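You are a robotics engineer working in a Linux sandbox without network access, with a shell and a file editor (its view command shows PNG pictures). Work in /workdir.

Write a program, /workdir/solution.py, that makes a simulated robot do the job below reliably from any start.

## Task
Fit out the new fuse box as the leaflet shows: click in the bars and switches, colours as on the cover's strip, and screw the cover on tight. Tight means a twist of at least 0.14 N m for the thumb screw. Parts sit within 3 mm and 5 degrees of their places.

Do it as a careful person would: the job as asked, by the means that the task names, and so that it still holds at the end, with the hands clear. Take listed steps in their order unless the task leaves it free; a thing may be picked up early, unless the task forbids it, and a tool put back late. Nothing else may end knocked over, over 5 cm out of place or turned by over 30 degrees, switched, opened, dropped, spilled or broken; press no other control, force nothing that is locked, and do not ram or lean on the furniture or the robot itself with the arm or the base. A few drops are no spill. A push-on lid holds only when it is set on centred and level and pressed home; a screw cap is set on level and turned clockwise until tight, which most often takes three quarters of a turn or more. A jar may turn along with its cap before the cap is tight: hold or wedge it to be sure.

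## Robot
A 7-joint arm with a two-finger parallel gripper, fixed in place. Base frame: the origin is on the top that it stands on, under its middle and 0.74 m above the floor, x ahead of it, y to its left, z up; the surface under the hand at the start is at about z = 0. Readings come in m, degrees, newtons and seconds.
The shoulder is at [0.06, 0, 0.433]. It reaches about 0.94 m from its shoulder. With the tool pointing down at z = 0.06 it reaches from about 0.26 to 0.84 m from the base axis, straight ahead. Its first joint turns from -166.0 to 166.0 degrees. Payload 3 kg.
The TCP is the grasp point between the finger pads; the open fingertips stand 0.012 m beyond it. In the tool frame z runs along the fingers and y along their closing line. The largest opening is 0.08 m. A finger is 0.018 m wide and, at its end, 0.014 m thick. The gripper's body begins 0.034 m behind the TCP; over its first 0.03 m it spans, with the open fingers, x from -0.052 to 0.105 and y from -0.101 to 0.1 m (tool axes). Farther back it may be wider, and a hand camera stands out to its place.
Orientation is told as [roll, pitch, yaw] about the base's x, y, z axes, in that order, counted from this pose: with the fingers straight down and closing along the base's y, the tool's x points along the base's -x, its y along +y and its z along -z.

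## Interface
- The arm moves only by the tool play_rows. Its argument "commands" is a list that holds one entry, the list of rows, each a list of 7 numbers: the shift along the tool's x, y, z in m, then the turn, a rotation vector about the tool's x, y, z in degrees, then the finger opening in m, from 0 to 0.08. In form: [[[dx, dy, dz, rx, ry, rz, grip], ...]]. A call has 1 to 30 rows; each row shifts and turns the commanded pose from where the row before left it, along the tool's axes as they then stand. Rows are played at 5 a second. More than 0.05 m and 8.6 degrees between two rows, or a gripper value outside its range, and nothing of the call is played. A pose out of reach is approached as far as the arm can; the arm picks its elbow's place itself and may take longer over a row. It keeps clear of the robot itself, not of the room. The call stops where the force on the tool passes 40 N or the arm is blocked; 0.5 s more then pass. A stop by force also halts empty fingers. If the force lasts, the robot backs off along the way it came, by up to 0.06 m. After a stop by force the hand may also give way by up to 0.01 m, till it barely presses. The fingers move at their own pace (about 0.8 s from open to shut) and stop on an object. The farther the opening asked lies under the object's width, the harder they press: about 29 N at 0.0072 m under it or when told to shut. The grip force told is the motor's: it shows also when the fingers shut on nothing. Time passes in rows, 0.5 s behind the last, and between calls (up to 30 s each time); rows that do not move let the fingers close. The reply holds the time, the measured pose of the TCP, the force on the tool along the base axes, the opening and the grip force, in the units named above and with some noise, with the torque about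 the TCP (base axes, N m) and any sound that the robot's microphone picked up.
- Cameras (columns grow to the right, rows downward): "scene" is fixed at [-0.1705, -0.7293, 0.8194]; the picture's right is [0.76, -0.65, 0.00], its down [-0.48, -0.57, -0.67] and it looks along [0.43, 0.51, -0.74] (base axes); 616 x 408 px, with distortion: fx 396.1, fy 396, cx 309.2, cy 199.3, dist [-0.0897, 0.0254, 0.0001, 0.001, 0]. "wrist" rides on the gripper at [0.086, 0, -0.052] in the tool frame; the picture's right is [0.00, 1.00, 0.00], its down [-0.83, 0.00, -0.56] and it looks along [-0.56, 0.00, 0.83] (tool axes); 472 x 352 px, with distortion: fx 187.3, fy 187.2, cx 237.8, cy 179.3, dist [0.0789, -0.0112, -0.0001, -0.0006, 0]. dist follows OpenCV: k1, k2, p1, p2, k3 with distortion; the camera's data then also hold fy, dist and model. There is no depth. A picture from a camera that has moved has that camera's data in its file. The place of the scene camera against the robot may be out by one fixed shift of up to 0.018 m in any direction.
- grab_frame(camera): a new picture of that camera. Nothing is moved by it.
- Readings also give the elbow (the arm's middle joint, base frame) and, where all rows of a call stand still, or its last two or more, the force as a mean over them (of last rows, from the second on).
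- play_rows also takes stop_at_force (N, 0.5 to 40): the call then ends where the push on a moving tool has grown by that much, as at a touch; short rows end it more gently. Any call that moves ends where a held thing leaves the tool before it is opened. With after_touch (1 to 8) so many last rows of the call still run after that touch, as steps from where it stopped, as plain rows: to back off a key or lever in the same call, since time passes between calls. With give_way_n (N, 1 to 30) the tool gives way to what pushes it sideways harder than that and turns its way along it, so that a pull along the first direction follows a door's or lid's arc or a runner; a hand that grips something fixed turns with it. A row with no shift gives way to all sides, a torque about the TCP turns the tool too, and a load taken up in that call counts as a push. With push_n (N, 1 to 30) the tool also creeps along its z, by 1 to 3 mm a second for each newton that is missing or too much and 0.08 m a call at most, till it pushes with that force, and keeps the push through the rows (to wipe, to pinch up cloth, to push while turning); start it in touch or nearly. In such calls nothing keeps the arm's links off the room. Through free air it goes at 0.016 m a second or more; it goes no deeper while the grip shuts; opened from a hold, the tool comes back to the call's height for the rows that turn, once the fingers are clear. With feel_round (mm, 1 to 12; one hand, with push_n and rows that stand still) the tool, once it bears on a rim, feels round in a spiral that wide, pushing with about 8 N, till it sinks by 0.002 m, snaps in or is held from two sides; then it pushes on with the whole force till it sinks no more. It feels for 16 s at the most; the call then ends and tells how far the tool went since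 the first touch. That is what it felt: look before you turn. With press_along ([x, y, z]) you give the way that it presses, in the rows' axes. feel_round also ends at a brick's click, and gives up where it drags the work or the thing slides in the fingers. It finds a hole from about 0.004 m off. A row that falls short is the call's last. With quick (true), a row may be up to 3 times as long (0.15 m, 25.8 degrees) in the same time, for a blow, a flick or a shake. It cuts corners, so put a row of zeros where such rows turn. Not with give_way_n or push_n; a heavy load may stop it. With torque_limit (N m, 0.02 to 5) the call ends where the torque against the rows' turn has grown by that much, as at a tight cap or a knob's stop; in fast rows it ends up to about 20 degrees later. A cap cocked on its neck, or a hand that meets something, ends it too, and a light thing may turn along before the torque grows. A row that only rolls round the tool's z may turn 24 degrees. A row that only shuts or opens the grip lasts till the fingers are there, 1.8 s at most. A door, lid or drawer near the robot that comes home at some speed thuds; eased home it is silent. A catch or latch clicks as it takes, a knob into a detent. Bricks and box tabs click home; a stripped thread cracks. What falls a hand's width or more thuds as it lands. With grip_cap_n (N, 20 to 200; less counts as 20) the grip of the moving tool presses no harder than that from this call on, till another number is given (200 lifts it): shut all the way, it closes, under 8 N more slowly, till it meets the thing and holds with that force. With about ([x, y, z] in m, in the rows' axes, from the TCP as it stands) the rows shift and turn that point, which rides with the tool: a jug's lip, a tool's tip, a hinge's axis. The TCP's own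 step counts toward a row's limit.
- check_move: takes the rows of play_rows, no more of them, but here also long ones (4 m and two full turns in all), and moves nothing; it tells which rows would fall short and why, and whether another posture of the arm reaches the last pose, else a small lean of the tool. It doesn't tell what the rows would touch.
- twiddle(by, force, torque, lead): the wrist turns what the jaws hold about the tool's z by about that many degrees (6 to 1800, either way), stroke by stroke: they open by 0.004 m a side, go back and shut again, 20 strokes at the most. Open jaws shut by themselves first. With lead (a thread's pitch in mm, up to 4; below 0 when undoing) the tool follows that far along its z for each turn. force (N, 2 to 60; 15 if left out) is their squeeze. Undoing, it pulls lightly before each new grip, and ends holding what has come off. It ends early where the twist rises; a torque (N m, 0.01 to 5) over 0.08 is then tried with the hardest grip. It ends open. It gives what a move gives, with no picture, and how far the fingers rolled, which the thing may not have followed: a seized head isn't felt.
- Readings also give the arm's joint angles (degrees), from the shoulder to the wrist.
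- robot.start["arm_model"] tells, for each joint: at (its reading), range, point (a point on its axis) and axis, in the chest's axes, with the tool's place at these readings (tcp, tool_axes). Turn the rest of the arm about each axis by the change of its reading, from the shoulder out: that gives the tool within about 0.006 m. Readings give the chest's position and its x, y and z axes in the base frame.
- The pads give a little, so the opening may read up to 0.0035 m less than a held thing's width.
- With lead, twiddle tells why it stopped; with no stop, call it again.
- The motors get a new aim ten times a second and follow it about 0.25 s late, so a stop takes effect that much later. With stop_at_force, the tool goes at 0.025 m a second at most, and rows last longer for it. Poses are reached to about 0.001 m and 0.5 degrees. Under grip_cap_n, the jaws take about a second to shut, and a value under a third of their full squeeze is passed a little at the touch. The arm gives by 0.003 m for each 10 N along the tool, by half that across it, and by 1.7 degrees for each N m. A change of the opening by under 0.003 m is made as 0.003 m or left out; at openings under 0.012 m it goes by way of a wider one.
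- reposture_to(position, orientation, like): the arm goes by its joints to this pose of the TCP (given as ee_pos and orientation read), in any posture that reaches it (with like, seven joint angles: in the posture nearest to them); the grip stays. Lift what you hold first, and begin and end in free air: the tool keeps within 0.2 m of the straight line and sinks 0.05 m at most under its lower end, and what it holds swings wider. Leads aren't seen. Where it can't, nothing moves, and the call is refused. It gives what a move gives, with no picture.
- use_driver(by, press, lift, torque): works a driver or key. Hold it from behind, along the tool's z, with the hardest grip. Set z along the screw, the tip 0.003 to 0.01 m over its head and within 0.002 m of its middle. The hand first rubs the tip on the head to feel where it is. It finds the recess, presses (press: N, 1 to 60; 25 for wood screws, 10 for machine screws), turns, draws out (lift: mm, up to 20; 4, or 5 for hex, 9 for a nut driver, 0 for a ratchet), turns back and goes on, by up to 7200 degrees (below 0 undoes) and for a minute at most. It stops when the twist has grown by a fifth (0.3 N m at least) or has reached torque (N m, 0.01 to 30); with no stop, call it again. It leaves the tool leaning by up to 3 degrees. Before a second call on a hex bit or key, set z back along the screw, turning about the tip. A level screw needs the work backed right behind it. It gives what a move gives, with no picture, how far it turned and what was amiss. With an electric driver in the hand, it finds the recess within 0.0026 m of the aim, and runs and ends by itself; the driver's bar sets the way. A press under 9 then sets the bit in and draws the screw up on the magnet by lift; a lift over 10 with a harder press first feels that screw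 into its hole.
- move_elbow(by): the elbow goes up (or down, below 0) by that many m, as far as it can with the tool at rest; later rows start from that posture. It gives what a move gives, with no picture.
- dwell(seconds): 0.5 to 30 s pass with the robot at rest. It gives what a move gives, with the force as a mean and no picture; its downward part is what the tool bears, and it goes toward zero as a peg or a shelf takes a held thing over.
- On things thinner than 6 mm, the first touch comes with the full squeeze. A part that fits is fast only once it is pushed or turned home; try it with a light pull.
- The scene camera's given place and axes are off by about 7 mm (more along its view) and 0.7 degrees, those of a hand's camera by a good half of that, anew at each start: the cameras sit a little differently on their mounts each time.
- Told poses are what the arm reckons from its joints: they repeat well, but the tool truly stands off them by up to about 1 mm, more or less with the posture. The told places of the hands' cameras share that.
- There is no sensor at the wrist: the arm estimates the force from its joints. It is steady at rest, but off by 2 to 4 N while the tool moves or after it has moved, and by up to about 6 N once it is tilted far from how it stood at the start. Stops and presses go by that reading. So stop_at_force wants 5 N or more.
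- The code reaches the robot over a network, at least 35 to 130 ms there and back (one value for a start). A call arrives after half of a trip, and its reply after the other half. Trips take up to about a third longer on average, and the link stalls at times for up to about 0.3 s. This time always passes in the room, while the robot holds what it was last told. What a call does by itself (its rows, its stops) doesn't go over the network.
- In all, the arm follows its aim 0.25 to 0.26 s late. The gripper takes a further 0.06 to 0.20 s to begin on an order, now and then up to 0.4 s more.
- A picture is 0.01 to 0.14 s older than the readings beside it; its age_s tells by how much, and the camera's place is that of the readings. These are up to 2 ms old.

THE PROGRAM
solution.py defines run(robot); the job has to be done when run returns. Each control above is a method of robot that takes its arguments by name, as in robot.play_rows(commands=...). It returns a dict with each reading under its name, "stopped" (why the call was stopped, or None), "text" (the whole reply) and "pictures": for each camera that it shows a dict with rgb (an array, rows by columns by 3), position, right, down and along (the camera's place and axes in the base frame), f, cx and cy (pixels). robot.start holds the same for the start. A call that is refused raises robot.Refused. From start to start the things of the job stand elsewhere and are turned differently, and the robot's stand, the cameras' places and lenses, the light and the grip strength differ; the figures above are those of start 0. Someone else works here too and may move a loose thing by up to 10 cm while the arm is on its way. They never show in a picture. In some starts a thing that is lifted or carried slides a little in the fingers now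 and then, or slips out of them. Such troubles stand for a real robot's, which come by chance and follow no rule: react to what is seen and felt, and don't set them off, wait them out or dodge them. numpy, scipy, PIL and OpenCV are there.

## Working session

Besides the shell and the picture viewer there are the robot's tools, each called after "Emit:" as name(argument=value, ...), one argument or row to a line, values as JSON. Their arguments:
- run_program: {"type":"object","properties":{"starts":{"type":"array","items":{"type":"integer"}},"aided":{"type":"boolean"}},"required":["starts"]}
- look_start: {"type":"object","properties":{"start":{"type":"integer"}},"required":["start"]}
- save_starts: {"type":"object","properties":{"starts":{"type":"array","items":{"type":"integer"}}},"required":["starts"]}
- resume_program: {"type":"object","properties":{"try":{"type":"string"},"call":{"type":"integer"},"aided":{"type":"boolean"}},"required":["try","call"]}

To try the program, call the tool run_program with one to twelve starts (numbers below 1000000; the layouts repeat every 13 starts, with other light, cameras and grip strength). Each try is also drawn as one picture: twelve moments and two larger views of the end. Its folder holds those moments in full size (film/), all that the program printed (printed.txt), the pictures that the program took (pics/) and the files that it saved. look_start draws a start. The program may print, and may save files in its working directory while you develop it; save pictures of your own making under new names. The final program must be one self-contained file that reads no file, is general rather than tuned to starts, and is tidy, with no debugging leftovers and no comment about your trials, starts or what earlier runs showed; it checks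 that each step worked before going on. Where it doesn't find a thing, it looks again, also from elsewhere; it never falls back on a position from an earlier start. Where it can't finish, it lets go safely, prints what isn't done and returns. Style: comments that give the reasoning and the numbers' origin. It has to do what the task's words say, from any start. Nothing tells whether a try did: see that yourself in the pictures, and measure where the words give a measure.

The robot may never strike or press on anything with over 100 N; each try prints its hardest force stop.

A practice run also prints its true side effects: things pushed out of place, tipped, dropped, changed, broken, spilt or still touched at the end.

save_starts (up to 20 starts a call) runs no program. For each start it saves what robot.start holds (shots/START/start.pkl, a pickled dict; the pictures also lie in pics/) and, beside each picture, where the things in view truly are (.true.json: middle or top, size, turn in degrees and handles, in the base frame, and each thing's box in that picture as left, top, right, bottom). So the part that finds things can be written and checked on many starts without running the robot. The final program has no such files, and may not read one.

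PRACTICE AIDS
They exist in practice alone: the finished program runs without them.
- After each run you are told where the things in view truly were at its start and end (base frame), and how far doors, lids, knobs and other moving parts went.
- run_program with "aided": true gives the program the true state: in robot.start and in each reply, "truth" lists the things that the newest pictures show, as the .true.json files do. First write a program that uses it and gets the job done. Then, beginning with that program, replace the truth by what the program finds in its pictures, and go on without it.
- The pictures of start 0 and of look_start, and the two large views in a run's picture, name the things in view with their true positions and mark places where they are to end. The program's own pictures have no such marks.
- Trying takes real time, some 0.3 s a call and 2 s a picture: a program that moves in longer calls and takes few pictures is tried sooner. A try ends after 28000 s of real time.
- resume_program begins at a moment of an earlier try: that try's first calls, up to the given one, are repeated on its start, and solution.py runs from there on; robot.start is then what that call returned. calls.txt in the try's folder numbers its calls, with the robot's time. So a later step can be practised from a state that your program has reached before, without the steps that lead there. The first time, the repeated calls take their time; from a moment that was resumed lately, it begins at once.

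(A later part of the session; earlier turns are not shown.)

```bash
cd /workdir && ls && wc -l src/*.py && cat src/a_geom.py src/b_shapes.py
```

```text
dev
pics
runs
shots
solution.py
src
start0
v
   72 src/a_geom.py
  238 src/b_shapes.py
  337 src/c_vision.py
  122 src/d_arm.py
  172 src/e_bench.py
  241 src/f_plan.py
  245 src/g_hands.py
  220 src/h_job.py
 1647 total
import collections
import functools
import itertools
import math

import cv2
import numpy as np
from scipy.optimize import linear_sum_assignment
from scipy.spatial.transform import Rotation


# ------------------------------------------------------------------ poses (4 x 4, mm)

def shift(x=0.0, y=0.0, z=0.0):
    pose = np.eye(4)
    pose[:3, 3] = x, y, z
    return pose


def turn(x=0.0, y=0.0, z=0.0):
    """The turn by a rotation vector in degrees."""
    pose = np.eye(4)
    pose[:3, :3] = cv2.Rodrigues(np.radians([x, y, z]).astype(float))[0]
    return pose


def upright(x, y, yaw, z=0.0):
    return shift(x, y, z) @ turn(z=yaw)


def inverse(pose):
    back = np.eye(4)
    back[:3, :3] = pose[:3, :3].T
    back[:3, 3] = -pose[:3, 3] @ pose[:3, :3]
    return back


def carry(pose, points):
    return np.asarray(points, float) @ pose[:3, :3].T + pose[:3, 3]


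def twist(pose):
    """A pose as six numbers: its shift, then its rotation vector in degrees."""
    return np.r_[pose[:3, 3], Rotation.from_matrix(pose[:3, :3]).as_rotvec(degrees=True)]


def untwist(six):
    return shift(*six[:3]) @ turn(*six[3:])


def apart(a, b):
    """Distance (mm) and angle (degrees) between two poses."""
    six = twist(inverse(a) @ b)
    return np.linalg.norm(six[:3]), np.linalg.norm(six[3:])


def blend(a, b, share):
    return a @ untwist(twist(inverse(a) @ b) * share)


def yaw_of(pose):
    return math.degrees(math.atan2(pose[1, 0], pose[0, 0]))


def wrap(angle, middle=0.0):
    return (angle - middle + 180) % 360 - 180 + middle


def unit(vectors):
    return vectors / np.maximum(np.linalg.norm(vectors, axis=-1, keepdims=True), 1e-9)


# ------------------------------------------------------------------ shapes

# Rough colours (red, green, blue as shares of white). They only say which way
# the colour changes across an edge.
TONES = dict(white=(1, 1, 1), dark=(.22, .21, .21), steel=(.85, .86, .88), grey=(.36, .35, .36),
             wood=(.85, .68, .47), board=(.55, .4, .24), brass=(.68, .52, .2), copper=(.5, .3, .2),
             table=(.54, .42, .33), paint=(.5, .42, .58), red=(.95, .35, .33), purple=(.62, .45, .8),
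             blue=(.33, .48, .78), green=(.33, .6, .33), yellow=(.98, .85, .35), orange=(.98, .65, .38),
             black=(.3, .3, .3))
EDGE_STEP = 2.0


def block(x0, x1, y0, y1, z0, z1, tone):
    x0, x1, y0, y1 = *sorted((x0, x1)), *sorted((y0, y1))
    return np.array([(x0, y0), (x1, y0), (x1, y1), (x0, y1)], float), z0, z1, tone


def rod(x, y, radius, z0, z1, tone, sides=12):
    angles = np.arange(sides) * 2 * math.pi / sides
    radius *= 2 / (1 + math.cos(math.pi / sides))
    return np.c_[x + radius * np.cos(angles), y + radius * np.sin(angles)], z0, z1, tone


def label(x0, x1, y0, y1, z, tone):
    return block(x0, x1, y0, y1, z - .1, z + .1, tone)


class Shape:
    """A union of upright convex prisms, kept as bounding planes and as points along the edges.

    The first prism's tone is the one that the shape is known by."""

    def __init__(self, prisms):
        self.prisms, self.tone = prisms, prisms[0][3]
        planes, self.first, self.corners, tones, edges = [], [], [], [], []
        for outline, z0, z1, tone in prisms:
            self.first.append(len(planes))
            self.corners.append(np.array([(*corner, z) for corner in outline for z in (z0, z1)]))
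            planes += [(0, 0, 1, z1), (0, 0, -1, -z0)]
            for a, b in zip(outline, np.roll(outline, -1, 0)):
                normal = unit(np.array([b[1] - a[1], a[0] - b[0]]))
                planes.append((*normal, 0, normal @ a))
                edges.append(((*a, z1), (*b, z1)))
                if z1 - z0 > 1:
                    edges += [((*a, z0), (*b, z0)), ((*a, z0), (*a, z1))]
            tones += [TONES[tone]] * (len(outline) + 2)
        planes = np.array(planes, np.float32)
        self.normals, self.offsets, self.tones = planes[:, :3], planes[:, 3], np.array(tones)
        self.owner = np.searchsorted(self.first, np.arange(len(planes)), 'right') - 1
        points, tangents, ranks = [], [], []
        for a, b in np.array(edges, float):
            count = max(1, round(np.linalg.norm(b - a) / EDGE_STEP))
            points.append(a + np.outer((np.arange(count) + .5) / count, b - a))
            tangents.append(np.tile(unit(b - a), (count, 1)))
            ranks.append(np.arange(count) - count // 2)
        self.points, self.tangents, self.ranks = map(np.concatenate, (points, tangents, ranks))
        self.low, self.high = self.points.min(0), self.points.max(0)
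        self.middle = (self.low + self.high) / 2
        self.radius = np.linalg.norm(self.high - self.middle)
        self.vertices = np.concatenate(self.corners)

    def joined(self, other, pose):
        """This shape with another standing upright in it."""
        return Shape(self.prisms + [(outline @ pose[:2, :2].T + pose[:2, 3], z0 + pose[2, 3], z1 + pose[2, 3], tone)
                                    for outline, z0, z1, tone in other.prisms])

    def near(self, points, margin):
        return ((points > self.low - margin) & (points < self.high + margin)).all(1)

    def distance(self, points):
        """How far each point lies outside (negative inside); a little short at corners."""
        heights = points.astype(np.float32) @ self.normals.T - self.offsets
        return np.maximum.reduceat(heights, self.first, 1).min(1)

    def trace(self, origin, rays):
        """Where rays from one point first meet the shape: distance (inf for none) and plane."""
        slope = rays.astype(np.float32) @ self.normals.T
        slope[abs(slope) < 1e-7] = 1e-7
        at = (self.offsets - self.normals @ origin.astype(np.float32)) / slope
        entries = np.where(slope < 0, at, -np.inf)
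        enter = np.maximum.reduceat(entries, self.first, 1)
        leave = np.minimum.reduceat(np.where(slope > 0, at, np.inf), self.first, 1)
        enter[(enter >= leave) | (enter <= 0)] = np.inf
        prism = enter.argmin(1)
        plane = np.where(self.owner == prism[:, None], entries, -np.inf).argmax(1)
        return enter.min(1), plane


class Thing:
    """A shape at a pose in the base frame."""

    def __init__(self, name, shape, pose):
        self.name, self.shape, self.pose = name, shape, pose
        self.colours, self.lost, self.fresh = [], False, False

    def at(self, pose):
        return Thing(self.name, self.shape, pose)

    @property
    def middle(self):
        return carry(self.pose, self.shape.middle)

    @property
    def bounds(self):
        vertices = carry(self.pose, self.shape.vertices)
        return vertices.min(0), vertices.max(0)


def gap(a, b, enough=30.0):
    """Clearance between two things, counted up to enough.

    Convex bodies overlap only if an edge of one enters the other."""
    (low_a, high_a), (low_b, high_b) = a.bounds, b.bounds
    if max((low_a - high_b).max(), (low_b - high_a).max()) > enough:
        return enough
    least = enough
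    for one, other in ((a, b), (b, a)):
        points = carry(inverse(other.pose) @ one.pose, one.shape.points)
        points = points[other.shape.near(points, enough)]
        if len(points):
            least = min(least, float(other.shape.distance(points).min()))
    return least


def overlap(a, b):
    """Whether two things would fill the same space, with the inner halves of their prisms."""
    return any(other.shape.distance(carry(inverse(other.pose) @ one.pose, np.concatenate(
        [np.r_[(corners + corners.mean(0)) / 2, [corners.mean(0)]] for corners in one.shape.corners]))).min() < -1.5
        for one, other in ((a, b), (b, a))) or gap(a, b, 1) < -3


def room(things, others, enough=30.0):
    return min((gap(thing, other, enough) for thing in things for other in others), default=enough)


def lowest(things):
    return min(thing.bounds[0][2] for thing in things)


# The kit's sizes in mm, measured in pictures of it. Every part has its origin under its middle.
# In the box and the cover x runs along the rail and +y is the side of the earth and neutral bars.
MODULE = 18.0
FLOOR, CLIP_TOP, RIM, POST_TOP, POST_X = 17.5, 22.5, 45.0, 76.0, 133.0
ON_RAIL = 30.5
BAR_SEATS = {'neutral bar': (60, 60, 40, 'blue'), 'earth bar': (-60, 60, 40, 'green'),
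             'busbar': (-18, -34, 81, 'orange')}


def box_shape():
    parts = [block(-147.3, 147.3, -82.3, 82.3, 13, FLOOR, 'white'), block(-167.1, 167.1, -99.5, 99.5, 0, 13, 'board'),
             block(-108.7, 108.7, -17.6, 17.6, 34.4, 35.2, 'steel'), block(-108.7, 108.7, -12, 12, FLOOR, 34.4, 'steel')]
    for side in (-1, 1):
        parts += [block(-150, 150, side * 82.3, side * 84.9, 13, RIM, 'white'),
                  block(side * 147.3, side * 150, -82.3, 82.3, 13, RIM, 'white'),
                  block(side * 108.7, side * 115.6, -19.7, 19.7, 29, 48.8, 'steel'),
                  rod(side * POST_X, 0, 8, FLOOR, 62, 'white'), rod(side * POST_X, 0, 7.8, 62, POST_TOP, 'brass'),
                  rod(side * POST_X, 0, 2.5, POST_TOP - .1, POST_TOP + .1, 'dark', 8)]
    for x, y, half, tone in BAR_SEATS.values():
        length, width = (25, 5) if half < 50 else (30, 4.5)
        parts.append(label(x - length, x + length, y - width, y + width, FLOOR, tone))
        for end in (-1, 1):
            inner, outer = x + end * (half + .6), x + end * (half + 3.2)
            parts.append(block(inner, outer, y - 9.2, y + 9.2, FLOOR, CLIP_TOP, 'white'))
            parts += [block(inner - end * 7, inner, y + side * 6.6, y + side * 9.2, FLOOR, CLIP_TOP, 'white') for side in (-1, 1)]
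    return Shape(parts)


def breaker_shape(modules, tone='paint'):
    half = modules * MODULE / 2 - .15
    parts = [block(-half, half, -26, 41, 5.7, 44, 'white'), block(-half, half, -41, -26, 11.3, 44, 'white'),
             block(-half, half, -26, -18, 0, 5.7, 'white'), block(-half, half, 18, 41, 0, 5.7, 'white'),
             block(-half, half, -22.5, 22.5, 44, 62, 'white'),
             label(1.2 - half, half - 1.2, 1.5, 20.9, 62, tone), label(2.4 - half, half - 2.4, -17.9, -2.2, 62, 'dark'),
             block(3 - half, half - 3, -17, -10.2, 62, 69.5, tone)]
    for x in (np.arange(modules) - (modules - 1) / 2) * MODULE:
        parts += [rod(x, y, 3.7, 43.9, 44.1, 'grey', 8) for y in (-32, 32)]
    return Shape(parts)


def bar_shape(tone):
    return Shape([block(-40, 40, -6, 6, 0, 20, tone), block(-37, 37, -4, 4, 20, 29, 'brass')])


def busbar_shape():
    pins = [block(k * MODULE - 2, k * MODULE + 2, -.6, .6, 11, 23, 'copper') for k in range(-4, 5)]
    return Shape([block(-81, 81, -6, 6, 0, 11, 'grey')] + pins)


COVER_TOP, HANDLE_Y, STRIP_Y = 33.3, -46.0, 33.2


def cover_shape():
    under = COVER_TOP - 2
    parts = [block(-50, 50, HANDLE_Y - 5, HANDLE_Y + 5, COVER_TOP, 49, 'white'),
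             label(-107.3, 107.3, STRIP_Y - 3.9, STRIP_Y + 3.9, COVER_TOP, 'paint'),
             label(-45, 45, 62.5, 73.7, COVER_TOP, 'yellow')]
    for side in (-1, 1):
        parts += [block(-150, 150, side * 23.4, side * 85, under, COVER_TOP, 'white'),
                  block(side * 109, side * 150, -23.4, 23.4, under, COVER_TOP, 'white'),
                  block(-150, 150, side * 82.5, side * 85, 0, under, 'white'),
                  block(side * 147.5, side * 150, -82.5, 82.5, 0, under, 'white'),
                  rod(side * POST_X, 0, 3.3, COVER_TOP - .1, COVER_TOP + .1, 'dark', 8)]
    return Shape(parts)


def rack_shape():
    return Shape([block(-45, 45, -22, 22, 0, 22, 'wood')])


def leaflet_shape():
    return Shape([block(-210, 210, 3, 305, -3, 0, 'white')])


def screw_shape():
    return Shape([rod(0, 0, 10.7, 19, 29, 'dark', 16), rod(0, 0, 2.5, 0, 19, 'steel', 8)])


@functools.cache
def finger_shape(opening, extra=0.0):
    """Both fingers in the tool frame: pads 18 x 14 up to 12 beyond the TCP, thicker behind them, then their slide."""
    parts = [block(-32, 32, -101, 101, -45, -34, 'dark')]
    for side in (-1, 1):
        for z0, z1, thick in ((-8, 12 + extra, 14), (-15, -8, 20), (-34, -15, 27)):
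            parts.append(block(-9 - extra, 9 + extra, side * (opening / 2 - extra), side * (opening / 2 + thick + extra),
                               z0, z1, 'dark'))
    return Shape(parts)


# The hand's body as the robot's description gives it, then its camera and the wrist.
PALM = Shape([block(-52, 35, -101, 101, -110, -34, 'white'), block(35, 105, -28, 28, -110, -34, 'dark'),
              rod(0, 0, 65, -330, -110, 'white', 8)])


# The plate that the arm stands on overhangs the table; behind it stands a mast.
STAND = Thing('stand', Shape([block(-210, 140, -130, 230, 70, 100, 'dark'), rod(0, 0, 110, 0, 70, 'steel'),
                              rod(60, 0, 75, 100, 400, 'white'), rod(-170, 180, 30, 100, 900, 'dark')]), np.eye(4))
```

```bash
cd /workdir && cat src/d_arm.py src/e_bench.py
```

```text
# ------------------------------------------------------------------ the arm

FINGERS_DOWN = turn(y=180)
SHOULDER = np.array([60.0, 0.0, 433.0])


class Trouble(Exception):
    """A step did not work as planned."""


def tool_pose(x, y, z, yaw, lean=0.0):
    """Fingers down, turned by yaw; a lean above 0 swings the camera's side of the hand up."""
    return upright(x, y, yaw, z) @ turn(y=lean) @ FINGERS_DOWN


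def to_polar(pose):
    """A tool pose as seen from the first joint: azimuth, radius, height, tilt (2 numbers), spin.

    The spin is about the last joint's angle, negated, which runs from -119 to 209 degrees."""
    x, y, z = pose[:3, 3] - SHOULDER * (1, 1, 0)
    azimuth = math.degrees(math.atan2(y, x))
    local = turn(z=-azimuth) @ pose @ FINGERS_DOWN
    axis = np.cross((0, 0, 1), local[:3, 2])
    tilt = unit(axis) * math.degrees(math.atan2(np.linalg.norm(axis), local[2, 2]))
    return np.array([azimuth, math.hypot(x, y), z, tilt[0], tilt[1], wrap(yaw_of(turn(*-tilt) @ local), 45)])


def from_polar(polar):
    azimuth, radius, z, tilt_x, tilt_y, spin = polar
    return (shift(*SHOULDER[:2]) @ turn(z=azimuth) @ shift(radius, 0, z) @ turn(tilt_x, tilt_y)
            @ turn(z=spin) @ FINGERS_DOWN)


def ease(pose):
    """How far inside the arm's reach a tool pose lies (about mm; below 0: outside).

    In the arm's model the wrist's centre lies 207 behind the TCP and 88 to the shoulder's side,
    and the elbow's range keeps it between 170 and 712 from the shoulder."""
    wrist = carry(pose, (0, 0, -206.8)) - SHOULDER
    along = wrist @ pose[:3, 2]
    span = math.hypot(along, math.sqrt(max(wrist @ wrist - along ** 2, 0)) - 88.3)
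    spin = to_polar(pose)[5]
    return min(span - 172, 2 * (710 - span), 2 * (spin + 105), 2 * (195 - spin))


def straight(start, goal, step=45.0):
    distance, angle = apart(start, goal)
    count = max(1, math.ceil(distance / step), math.ceil(angle / 8))
    return [blend(start, goal, k / count) for k in range(1, count + 1)]


def arc(start, goal):
    """Poses from start to goal round the first joint, within the limits of a row (50 mm, 8.6 degrees)."""
    a, b = to_polar(start), to_polar(goal)
    for count in itertools.count(max(1, math.ceil(apart(start, goal)[1] / 8.3))):
        poses = [from_polar(a + (b - a) * k / count) for k in range(1, count)] + [goal]
        if (np.max([apart(p, q) for p, q in zip([start] + poses, poses)], 0) < (47, 8.3)).all():
            return poses


class Arm:
    """The robot's controls in terms of absolute tool poses in mm."""

    def __init__(self, robot):
        self.robot = robot
        self.read(robot.start)
        self.aim, self.grip = self.pose, self.width

    def read(self, reply):
        self.reply = reply
        self.pose = shift(*np.array(reply['ee_pos']) * 1000)
        self.pose[:3, :3] = Rotation.from_euler('xyz', reply['orientation'], degrees=True).as_matrix()
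        self.pose = self.pose @ FINGERS_DOWN
        self.width = reply['width'] * 1000
        self.heard = str(reply.get('heard') or '')

    def rows(self, poses, start):
        steps = [twist(inverse(a) @ b) for a, b in zip([start] + poses, poses)]
        return [[*(float(v) for v in np.round(step[:3] / 1000, 6)),
                 *(float(v) for v in np.where(abs(step[3:]) > 1e-4, step[3:], 0)), self.grip / 1000] for step in steps]

    def play(self, poses, **options):
        """Go through the poses; tells whether the last one was reached."""
        heard = ''
        for first in range(0, len(poses), 30):
            part = poses[first:first + 30]
            self.read(self.robot.play_rows(commands=[self.rows(part, self.aim)], **options))
            self.heard = heard = heard + self.heard
            distance, angle = apart(part[-1], self.pose)
            if self.reply['stopped'] or distance > 4 or angle > 3:
                self.aim = self.pose
                return False
            # Rows count from the commanded pose, on which the arm lands with some scatter,
            # so a reading corrects the reckoned aim only in part.
            self.aim = blend(part[-1], self.pose, .25)
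        return True

    def can(self, poses):
        picked = poses[::-math.ceil(len(poses) / 30)][::-1]
        return 'fall short' not in self.robot.check_move(commands=[self.rows(picked, self.aim)])['text']

    def go(self, goal, step=45.0, **options):
        return self.play(straight(self.aim, goal, step), **options)

    def settle(self, goal):
        """The arm lands some 0.3 mm off, differently each time; go again until it is nearer than that."""
        for _ in range(4):
            if np.linalg.norm((self.pose - goal)[:2, 3]) < .3:
                break
            self.go(goal)

    def press(self, force, rows=8, **options):
        """Creep straight down until the tool pushes with this force."""
        down = [float(v) for v in -self.aim[2, :3].round(4)]
        self.play([self.aim] * rows, push_n=force, press_along=down, **options)
        self.aim = self.pose

    def open(self, opening):
        self.grip = float(opening)
        self.play([self.aim])


# ------------------------------------------------------------------ what lies on the bench

NARROW, WIDE, SCREW, RACK = 'breaker', 'wide switch', 'thumb screw', 'screw rack'
# The leaflet's list of parts: colour and width in modules of each switch.
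SWITCHES = [('red', 2), ('purple', 2), ('green', 1), ('yellow', 1), ('orange', 1), *[('black', 1)] * 2, *[('blue', 1)] * 3]
# One model for each kind of thing, as it stands at the start, and how many the kit has.
MODELS = {model.name: model for model in (
    Thing('box', box_shape(), np.eye(4)), Thing('cover', cover_shape(), np.eye(4)),
    Thing('leaflet', leaflet_shape(), turn(x=60)), Thing(RACK, rack_shape(), np.eye(4)),
    Thing('neutral bar', bar_shape('blue'), np.eye(4)), Thing('earth bar', bar_shape('green'), np.eye(4)),
    Thing('busbar', busbar_shape(), np.eye(4)), Thing(WIDE, breaker_shape(2), np.eye(4)),
    Thing(NARROW, breaker_shape(1), np.eye(4)), Thing(SCREW, screw_shape(), np.eye(4)))}
KIT = {**dict.fromkeys(MODELS, 1), WIDE: 2, NARROW: 8, SCREW: 0}
RACK_HOLES = [shift(x, 0, 8) for x in (-25, 25)]


def evidence(share, count):
    """Above 1 for a real thing; clutter matches up to half of a model's edges."""
    return (share - .46) * math.sqrt(min(count, 100))


def in_view(thing, photos, others):
    """The share of a thing (of the leaflet: of its lower half) that at least one of the photos has a free view of."""
    points = carry(thing.pose, thing.shape.points[::7])
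    points, seen = points[points[:, 2] < 140], False
    for photo in photos:
        rays = points - photo.pose[:3, 3]
        depth = render(photo.pose[:3, 3], unit(rays), others)[0]
        seen |= photo.inside(photo.project(points), 12) & (depth > np.linalg.norm(rays, axis=1))
    return seen.mean()


def candidates(model, photos, others, centre, reach, most=6):
    """Things like the model that the photos show round centre, each with the evidence for it."""
    found, eye = [], photos[0].eye
    finder, fix = Finder(model, photos, others), eye.fix
    coarse = round(finder.cell * 1.3)
    # One long edge, such as the table's, fits any model whose other edges are out of view.
    poses = [pose for _, pose in finder.search(centre, reach) if in_view(model.at(pose), photos, others) > .65]
    for pose in poses[:most]:
        if finder.cell > 5:
            pose = max(finder.peaks(pose[:2, 3], 40), key=lambda peak: peak[0], default=(0, pose))[1]
        for flip in (0, 180) if len(finder.yaws) < 36 else (0,):
            thing = model.at(pose @ turn(z=flip))
            (share,), (count,) = fit([thing], photos, others, radii=(coarse, .7 * coarse, 4, 3, 2, 2), calibrate=not eye.calibrated)
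            if evidence(share, count) > 1 and not any(overlap(thing, other) for other in others) and in_view(thing, photos, others) > .6:
                colours = colours_of(thing, model.shape.tone, photos, others)
                if colours and np.median(affinity(np.concatenate(colours), model.shape.tone)) > .3:
                    found.append((evidence(share, count), thing))
            eye.fix = fix
    return sorted(found, key=lambda pair: -pair[0])


class Bench:
    """The loose things that have been found, kept up to date from wrist photos.

    A part that has been fitted becomes part of the box's shape."""

    def __init__(self):
        self.things, self.wanted = [], dict(KIT)

    def named(self, *names):
        return [thing for thing in self.things if thing.name in names]

    @property
    def box(self):
        return self.named('box')[0]

    @property
    def tall(self):
        """What reaches into the height of travel."""
        return [STAND] + self.named('leaflet') + [bar for bar in self.named('busbar') if abs(bar.pose[2, 0]) > .9]

    def but(self, *things):
        return [STAND] + [thing for thing in self.things if thing not in things and not thing.lost]

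    def missing(self, names=KIT):
        return [name for name in names if len(self.named(name)) < self.wanted[name]]

    def discover(self, names, photos, centre=(400, 0), reach=700):
        """Add what the photos show of the kinds still missing, the surest first."""
        found = [pair for name in self.missing(names) for pair in candidates(
            MODELS[name], photos, self.but(), centre, reach, 4 + 5 * (self.wanted[name] - len(self.named(name))))]
        for _, thing in sorted(found, key=lambda pair: -pair[0]):
            if self.missing([thing.name]) and not any(overlap(thing, other) for other in self.but()):
                # A bar looks the same from both ends; as it is laid out, it points the way that the box does.
                if thing.name in BAR_SEATS and thing.pose[:3, 0] @ self.box.pose[:3, 0] < 0:
                    thing.pose = thing.pose @ turn(z=180)
                self.things.append(thing)
                self.note_colour(thing, photos)
                if thing.name == RACK:
                    self.things += [MODELS[SCREW].at(thing.pose @ hole) for hole in RACK_HOLES]

    def note_colour(self, thing, photos):
        if thing.name in (NARROW, WIDE):
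            thing.colours += colours_of(thing, 'paint', photos, self.but(thing))

    def refresh(self, thing, photos):
        """Fit a thing anew. True if it is seen, False if it is gone, None if the photos can't tell."""
        others, tries = self.but(thing), []
        for flip in (0, 180) if thing.name in (NARROW, WIDE) and thing.pose[2, 2] > .9 else (0,):
            moved = thing.at(thing.pose @ turn(z=flip))
            (share,), (count,) = fit([moved], photos, others, (5, 5, .02, .02, .02, 4), (8, 5, 3, 2, 2))
            tries.append((share, count, moved.pose))
        share, count, pose = max(tries, key=lambda one: one[0])
        # Where a thing is expected, less will do than in a search.
        if evidence(share + .15, count) > 1:
            thing.pose = pose
            self.note_colour(thing, photos)
            return True
        return False if count > 30 and share < .33 else None

    def join(self, thing, pose, shape=None):
        self.things.remove(thing)
        self.wanted[thing.name] -= 1
        self.box.shape = self.box.shape.joined(shape or thing.shape, pose)


class Table:
    """Where a thing may be set down: among the things that stand on the table, and on like wood near them."""
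    CELL = 10

    def __init__(self, things, photos):
        self.grid = square_grid((350, 0), 80, self.CELL, 0)
        feet = np.concatenate([carry(thing.pose, thing.shape.vertices) for thing in things])
        among = cv2.fillConvexPoly(np.zeros(self.grid.shape[:2], np.uint8), cv2.convexHull(self.cells(feet[feet[:, 2] < 20])), 1)
        views, votes = np.zeros((2, *among.shape))
        hues = [shade(photo.sample(photo.project(self.grid), cv2.blur(photo.image, (3, 3))))[..., 1:] for photo in photos]
        seen = [photo.inside(photo.project(self.grid)) & (photo.sample(photo.project(self.grid), photo.free_of([STAND, *things])) > .9)
                for photo in photos]
        wood = np.median(np.concatenate([hue[mask & (among > 0)] for hue, mask in zip(hues, seen)]), 0)
        for hue, mask in zip(hues, seen):
            views += mask
            votes += mask & (np.linalg.norm(hue - wood, axis=-1) < .5 * np.linalg.norm(wood))
        bare = cv2.medianBlur(np.uint8((votes > .6 * views) | among), 5) & cv2.dilate(among, np.ones((41, 41)))
        for thing in things:
            if thing.name == 'leaflet':
                # It stands at the back, where a wall may be near.
                bare[(self.grid - thing.pose[:3, 3]) @ unit(thing.pose[:3, 1] * (1, 1, 0)) > 60] = 0
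        self.mask = cv2.erode(bare, np.ones((3, 3)))

    def cells(self, points):
        return np.round((points[:, :2] - self.grid[0, 0, :2]) / self.CELL).astype(np.int32).clip(0, len(self.grid) - 1)

    def bears(self, thing):
        """Whether the middle two thirds of the thing lie over the table."""
        columns, rows = self.cells(thing.middle + (carry(thing.pose, thing.shape.vertices) - thing.middle) * .7).T
        return self.mask[rows, columns].all()


def read_strip(cover, photos, others):
    """The switches' colours and places along the rail, as the cover's strip shows them."""
    colours = [colour for colour, modules in SWITCHES for _ in range(modules)]
    places = (np.arange(len(colours)) - (len(colours) - 1) / 2) * MODULE
    costs = []
    for x in places:
        patch = Thing('patch', Shape([label(x - 6.5, x + 6.5, STRIP_Y - 2.5, STRIP_Y + 2.5, COVER_TOP, 'paint')]), cover.pose)
        samples = colours_of(patch, 'paint', photos, others)
        if not samples:
            return None
        costs.append([hue_cost(samples, colour) for colour in colours])
    order = [colours[k] for k in linear_sum_assignment(costs)[1]]
    slots = []
    while order:
        colour, modules = order[0], dict(SWITCHES)[order[0]]
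        if order[:modules] != [colour] * modules:
            return None
        slots.append((colour, modules, places[:modules].mean()))
        order, places = order[modules:], places[modules:]
    return slots
```

```bash
cd /workdir && cat src/f_plan.py
```

```text
# ------------------------------------------------------------------ planning

# The tool's pose in the thing's frame, the thing's width there, and the opening to come with.
Grip = collections.namedtuple('Grip', 'pose width opening')
# The toggles of fitted switches and the stand's plate reach up to 100.
CLEAR_Z = 108.0
BARS = ('neutral bar', 'earth bar')

# How each part is held to be fitted: TCP, width, and the opening at which it is let go in the box.
# A switch is held by its nose, a little to its free side, so that the fingers pass the last one's nose.
# The busbar's body lies too near the rail for a finger, so it is held by its middle pin.
FITTING = {**dict.fromkeys((NARROW, WIDE), ((-2.5, 0, 58), 45, 54)), **dict.fromkeys(BARS, ((0, 0, 22), 12, 17)),
           'busbar': ((0, 0, 29), 1.2, 5), 'cover': ((0, HANDLE_Y, 47), 10, 15), SCREW: ((0, 0, 32), 21.4, 28)}
# All pairs of faces by which a thing can be moved: their middle, the axis that they face along, their distance.
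PINCHES = {
    **{name: [(0, 0, 56, 'y', 45), (0, 33, 22, 'z', 44)] + [(0, y, z, 'x', width) for y, z in ((0, 50), (0, 30), (-25, 28), (25, 28))]
       for name, width in ((NARROW, 17.7), (WIDE, 35.7))},
    **dict.fromkeys(BARS, [pinch for x in (0, -28, 28) for pinch in ((x, 0, 10, 'y', 12), (x, 0, 14.5, 'z', 29))] + [(0, 0, 33, 'x', 74)]),
    'busbar': [pinch for x in (0, -54, 54) for pinch in ((x, 0, 10, 'y', 12), (x, 0, 11.5, 'z', 23))],
    SCREW: [(0, 0, 24, 'y', 21.4)],
    'cover': [(x, HANDLE_Y, 43, 'y', 10) for x in (0, -35, 35)] + [(x, 54.2, 28, 'y', 61.6) for x in (0, -70, 70)]
    + [(x, 0, 28, 'x', 41) for x in (-129.5, 129.5)],
    'box': [(x, y, 38, 'y', 3) for x in range(-120, 121, 30) for y in (-83.5, 83.5)]
    + [(x, 0, 69, axis, 15.6) for x in (-POST_X, POST_X) for axis in 'xy']}
# How a part can come to rest, besides standing.
TUMBLES = {**dict.fromkeys((NARROW, WIDE, *BAR_SEATS), [turn(y=90), turn(y=-90), turn(x=90), turn(x=-90)]),
           SCREW: [turn(y=66), turn(y=90), turn(y=180)]}


def hand(tool, opening):
    return [Thing('fingers', finger_shape(round(opening)), tool), Thing('palm', PALM, tool)]


def fitting_grips(thing):
    point, width, least = FITTING[thing.name]
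    return [Grip(tool_pose(*point, yaw), width, opening) for yaw in range(0, 360, 30 if thing.name == SCREW else 180)
            for opening in (width + 16, least)]


def pinches(thing, steepest=35):
    """All grips from above, leaning about the closing line by up to so many degrees."""
    closing = dict(x=turn(z=90), y=np.eye(4), z=turn(x=90))
    grips = [Grip(shift(*point) @ closing[axis] @ turn(y=lean) @ FINGERS_DOWN @ turn(z=flip), width, min(width + 14, 80))
             for *point, axis, width in PINCHES[thing.name] for lean in range(-180, 180, 5) for flip in (0, 180)]
    return [grip for grip in grips if -(thing.pose @ grip.pose)[2, 2] > math.cos(math.radians(steepest))
            and abs((thing.pose @ grip.pose)[2, 1]) < .45]


def backed_off(thing, grips, *postures):
    """The grips, each moved along the fingers, or up, as far as the thing itself and the table require."""
    for grip in grips:
        down = -(thing.pose @ grip.pose)[2, :3]
        for back, up in ((0, 0), (4, 0), (0, 4), (8, 0), (0, 8), (12, 0), (0, 11)):
            pose = grip.pose @ shift(*-down * up) @ shift(z=-back)
            if (all(lowest(hand(one.pose @ pose, grip.opening)) > 1.5 for one in (thing, *postures))
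                    and room(hand(thing.pose @ pose, grip.opening), [thing], 3) > 1.5):
                yield grip._replace(pose=pose)
                break


def raised(tool, opening, load=None):
    """The tool's pose lifted until hand and load (given in the tool's frame) clear all that lies on the bench."""
    parts = hand(tool, opening) + ([load.at(tool @ load.pose)] if load else [])
    return shift(z=max(0, CLEAR_Z - lowest(parts))) @ tool


def above(thing, tool, opening):
    """The same for the empty hand over a thing that may stand taller."""
    return shift(z=max(0, thing.bounds[1][2] + 8 - CLEAR_Z)) @ raised(tool, opening)


def leeway(thing, grip, others, lifted=True):
    """With how much to spare (about mm, up to 20) the hand gets down to this grip and up again."""
    tool, load = thing.pose @ grip.pose, thing.at(inverse(grip.pose)) if lifted else None
    top = raised(tool, grip.opening, load)
    spare = min(ease(tool), ease(top), 20)
    if spare > 0:
        fingers, palm = hand(tool, grip.opening)
        # The arm keeps its hand some 25 mm from its own stand.
        spare = min(spare, 4 * room([fingers], others, 5), 10 * lowest([fingers, palm]), 2 * (room([palm], others, 12) - 2),
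                    gap(palm, STAND, 45) - 25)
    if spare > 0 and lifted:
        overhanging = [other for other in others if other.name in ('stand', 'leaflet')]
        spare = min(spare, 2 * room([thing.at(shift(z=z) @ thing.pose) for z in (0, 50, 100)], overhanging, 12) - 4)
    return spare


def seat_leeway(thing, grip, seat, tall):
    """The same at the thing's seat; a screw may go in at any turn."""
    turns = (yaw_of(grip.pose @ FINGERS_DOWN) + flip for flip in (0, 180)) if thing.name == SCREW else (0,)
    return max(leeway(thing.at(seat @ turn(z=-yaw)), grip, tall) for yaw in turns)


def direct_grips(thing, seat, others, tall):
    """The grips that both take a part from where it lies and fit it, the roomiest first, each with its leeway."""
    rated = [(leeway(thing, grip, others), grip) for grip in fitting_grips(thing) if thing.pose[2, 2] > .96]
    rated = [(min(spare, 10 + seat_leeway(thing, grip, seat, tall)), grip) for spare, grip in rated if spare > 3]
    return sorted((pair for pair in rated if pair[0] > 3), key=lambda pair: -pair[0] - ease(thing.pose @ pair[1].pose) / 1000
                  - pair[1].opening / 10)


def route(start, goal, opening, load, tall):
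    """Poses from start up, across and down to goal, clear of the stand and the leaflet; None if there are none."""
    first, last = raised(start, opening, load), raised(goal, opening, load)
    middle = (to_polar(first) + to_polar(last)) / 2
    least_ease = min(0, ease(first) - 1)

    def clear(tool):
        parts = hand(tool, opening) + ([load.at(tool @ load.pose)] if load else [])
        return ease(tool) > least_ease and lowest(parts) > CLEAR_Z - 4 and room(parts, tall, 6) > 4

    for rise, radius in itertools.product((0, 50, 130, 200), (max(middle[1], 300), 340, 400, 290)):
        between = from_polar([middle[0], radius, max(first[2, 3], last[2, 3]) + rise, *middle[3:]])
        across = arc(first, between) + arc(between, last)
        if all(map(clear, across)):
            # Repeated poses keep the lagging arm from cutting the corners.
            return straight(start, first) + [first] + across + [last] + straight(last, goal)
    return None


def resting(model, tumble):
    """The model tumbled over, with its middle above the origin and its lowest point on the table."""
    tumbled = model.at(tumble)
    return model.at(shift(*-tumbled.middle[:2], -tumbled.bounds[0][2]) @ tumble)


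def free_spots(posture, near, yaws, others, table):
    """A resting thing moved to places on the table with room round it, the nearest first."""
    points = square_grid(near, 22, 30, 0).reshape(-1, 3)[:, :2]
    for point in points[np.argsort(np.linalg.norm(points - near[:2], axis=1))]:
        if 280 < np.linalg.norm(point - SHOULDER[:2]) < 720:
            for yaw in yaws:
                placed = posture.at(upright(*point, yaw) @ posture.pose)
                if table.bears(placed) and room([placed], others, 16) > 15:
                    yield placed


def carrying_grips(thing, posture, others):
    """Grips that take a part from where it lies and can leave it in this posture, the best first."""
    def lean(grip):
        return max((one.pose @ grip.pose)[2, 2] for one in (thing, posture))

    grips = backed_off(thing, [grip for grip in pinches(thing, 52) if lean(grip) < -.6], posture)
    rated = [(leeway(thing, grip, others), grip) for grip in grips]
    return [grip for spare, grip in sorted(rated, key=lambda pair: 40 * lean(pair[1]) - pair[0]) if spare > 2]


def carries(thing, seat, others, keep_out, table, tall):
    """Ways to carry a part to a free spot from which it can be fitted: grips, and the part as set down.

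    The hand can roll a fallen part by a quarter turn, and only about its closing line. Where that doesn't
    stand it up, it is first rolled on to another face or, failing that, moved to where it can be rolled."""
    def fits(placed):
        return any(spare > 14 for spare, _ in direct_grips(placed, seat, later, tall))

    def rolls(placed, postures):
        return any(ease(placed.pose @ grip.pose) > 80 for posture in postures for grip in carrying_grips(placed, posture, others))

    later, standing = others + list(keep_out), thing.at(np.eye(4))
    aims, yaws = [(standing, fits)], (0, 30, -30, 60, -60, 90)
    if thing.pose[2, 2] < .9:
        rests = [resting(thing, tumble) for tumble in TUMBLES[thing.name] if tumble[2, :3] @ thing.pose[2, :3] < .9]
        aims += [(rest, lambda placed: rolls(placed, [standing])) for rest in rests]
        aims.append((resting(thing, thing.pose), lambda placed: rolls(placed, [standing, *rests])))
        yaws += (180, 135, -135, -90)
    for posture, suits in aims:
        grips = carrying_grips(thing, posture, others)[:12]
        spots = free_spots(posture, thing.middle, yaw_of(seat) + np.array(yaws), later, table)
        ways = (([grip for grip in grips if leeway(placed, grip, others) > 5], placed)
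                for placed in itertools.islice(spots, 1500 if grips else 0))
        # A few ways, not next in line, in case the arm refuses the first.
        yield from itertools.islice((way for way in ways if way[0] and suits(way[1])), 0, 15, 7)


def sweep(thing, legs):
    """The thing at steps along a slide."""
    ends = np.cumsum(legs, 0)
    return [thing.at(shift(*end - leg * share) @ thing.pose) for leg, end in zip(legs, ends) for share in (.75, .5, .25, 0)]


def drag_grips(thing, leg, others):
    """Grips to slide a thing by. A pull through its middle, from the leading side, doesn't turn it."""
    def awkwardness(grip):
        tool = thing.pose @ grip.pose
        lever = tool[:3, 3] - thing.middle
        return abs(np.cross(lever, unit(leg))[2]) - .3 * lever @ unit(leg) + 100 * (1 + tool[2, 2]) - min(ease(tool), 60) / 4

    for grip in backed_off(thing, sorted(pinches(thing), key=awkwardness)):
        if all(leeway(moved, grip, others, False) > 2 for moved in (thing, *sweep(thing, [leg])[::-2])):
            yield grip


def slides(thing, merit, fixed, loose, table):
    """Ways to slide a large thing over the table, the best first: one or two legs, and the parts in their way."""
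    step = 20 * thing.pose[:3, :2] * [[1], [1], [0]]
    # Keep 25 mm from what has to stay and 12 mm from other parts, or at least come no nearer.
    margins = {other: min(25 if other in fixed else 12, gap(thing, other) - 1) for other in fixed + loose}

    @functools.cache
    def meets(cell):
        moved = thing.at(shift(*step @ cell) @ thing.pose)
        return {other for other, margin in margins.items() if gap(moved, other, margin + 1) < margin}

    ways = []
    for goal in itertools.product(range(-11, 12), repeat=2):
        moved = thing.at(shift(*step @ goal) @ thing.pose)
        if table.bears(moved) and meets(goal).isdisjoint(fixed) and (worth := merit(moved.pose)) > 0:
            for via in {(0, 0), (goal[0], 0), (0, goal[1])}:
                cells = np.r_[np.linspace((0, 0), via, 12), np.linspace(via, goal, 12)].round().astype(int)
                met = set().union(*(meets(tuple(cell)) for cell in cells))
                legs = [step @ leg for leg in (via, np.subtract(goal, via)) if np.any(leg)]
                if legs and met.isdisjoint(fixed):
                    bother = sum(6 if other.name in (NARROW, WIDE) else 2 for other in met)
                    ways.append((worth - bother - sum(2 + .03 * np.linalg.norm(leg) for leg in legs), legs, met))
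    for _, legs, met in sorted(ways, key=lambda way: -way[0])[:25]:
        starts = [thing, sweep(thing, legs)[3]]
        if all(next(drag_grips(start, leg, [o for o in fixed + loose if o not in met]), None) for start, leg in zip(starts, legs)):
            yield legs, sorted(met, key=lambda other: -other.shape.radius)


def bar_seat(name):
    return shift(*BAR_SEATS[name][:2], FLOOR)


# The places in the box that bound all the work on it.
KEY_SEATS = [*((name, bar_seat(name)) for name in BAR_SEATS), *((NARROW, shift(x, 0, ON_RAIL)) for x in (-99, 0, 99)),
             ('cover', shift(z=RIM)), *((SCREW, shift(x, 0, POST_TOP)) for x in (-POST_X, POST_X))]


def box_merit(pose, tall):
    """How well the arm reaches all over a box at this pose, from the height of travel as well."""
    worst = 25
    for name, seat in KEY_SEATS:
        point, _, opening = FITTING[name]
        tool = max((pose @ seat @ tool_pose(*point, yaw) for yaw in (0, 180)), key=ease)
        worst = min(worst, ease(tool), ease(shift(z=CLEAR_Z - seat[2, 3]) @ tool))
        if worst > 0:
            worst = min(worst, 4 * (room(hand(tool, opening), tall, 14) - 4))
    return worst
```

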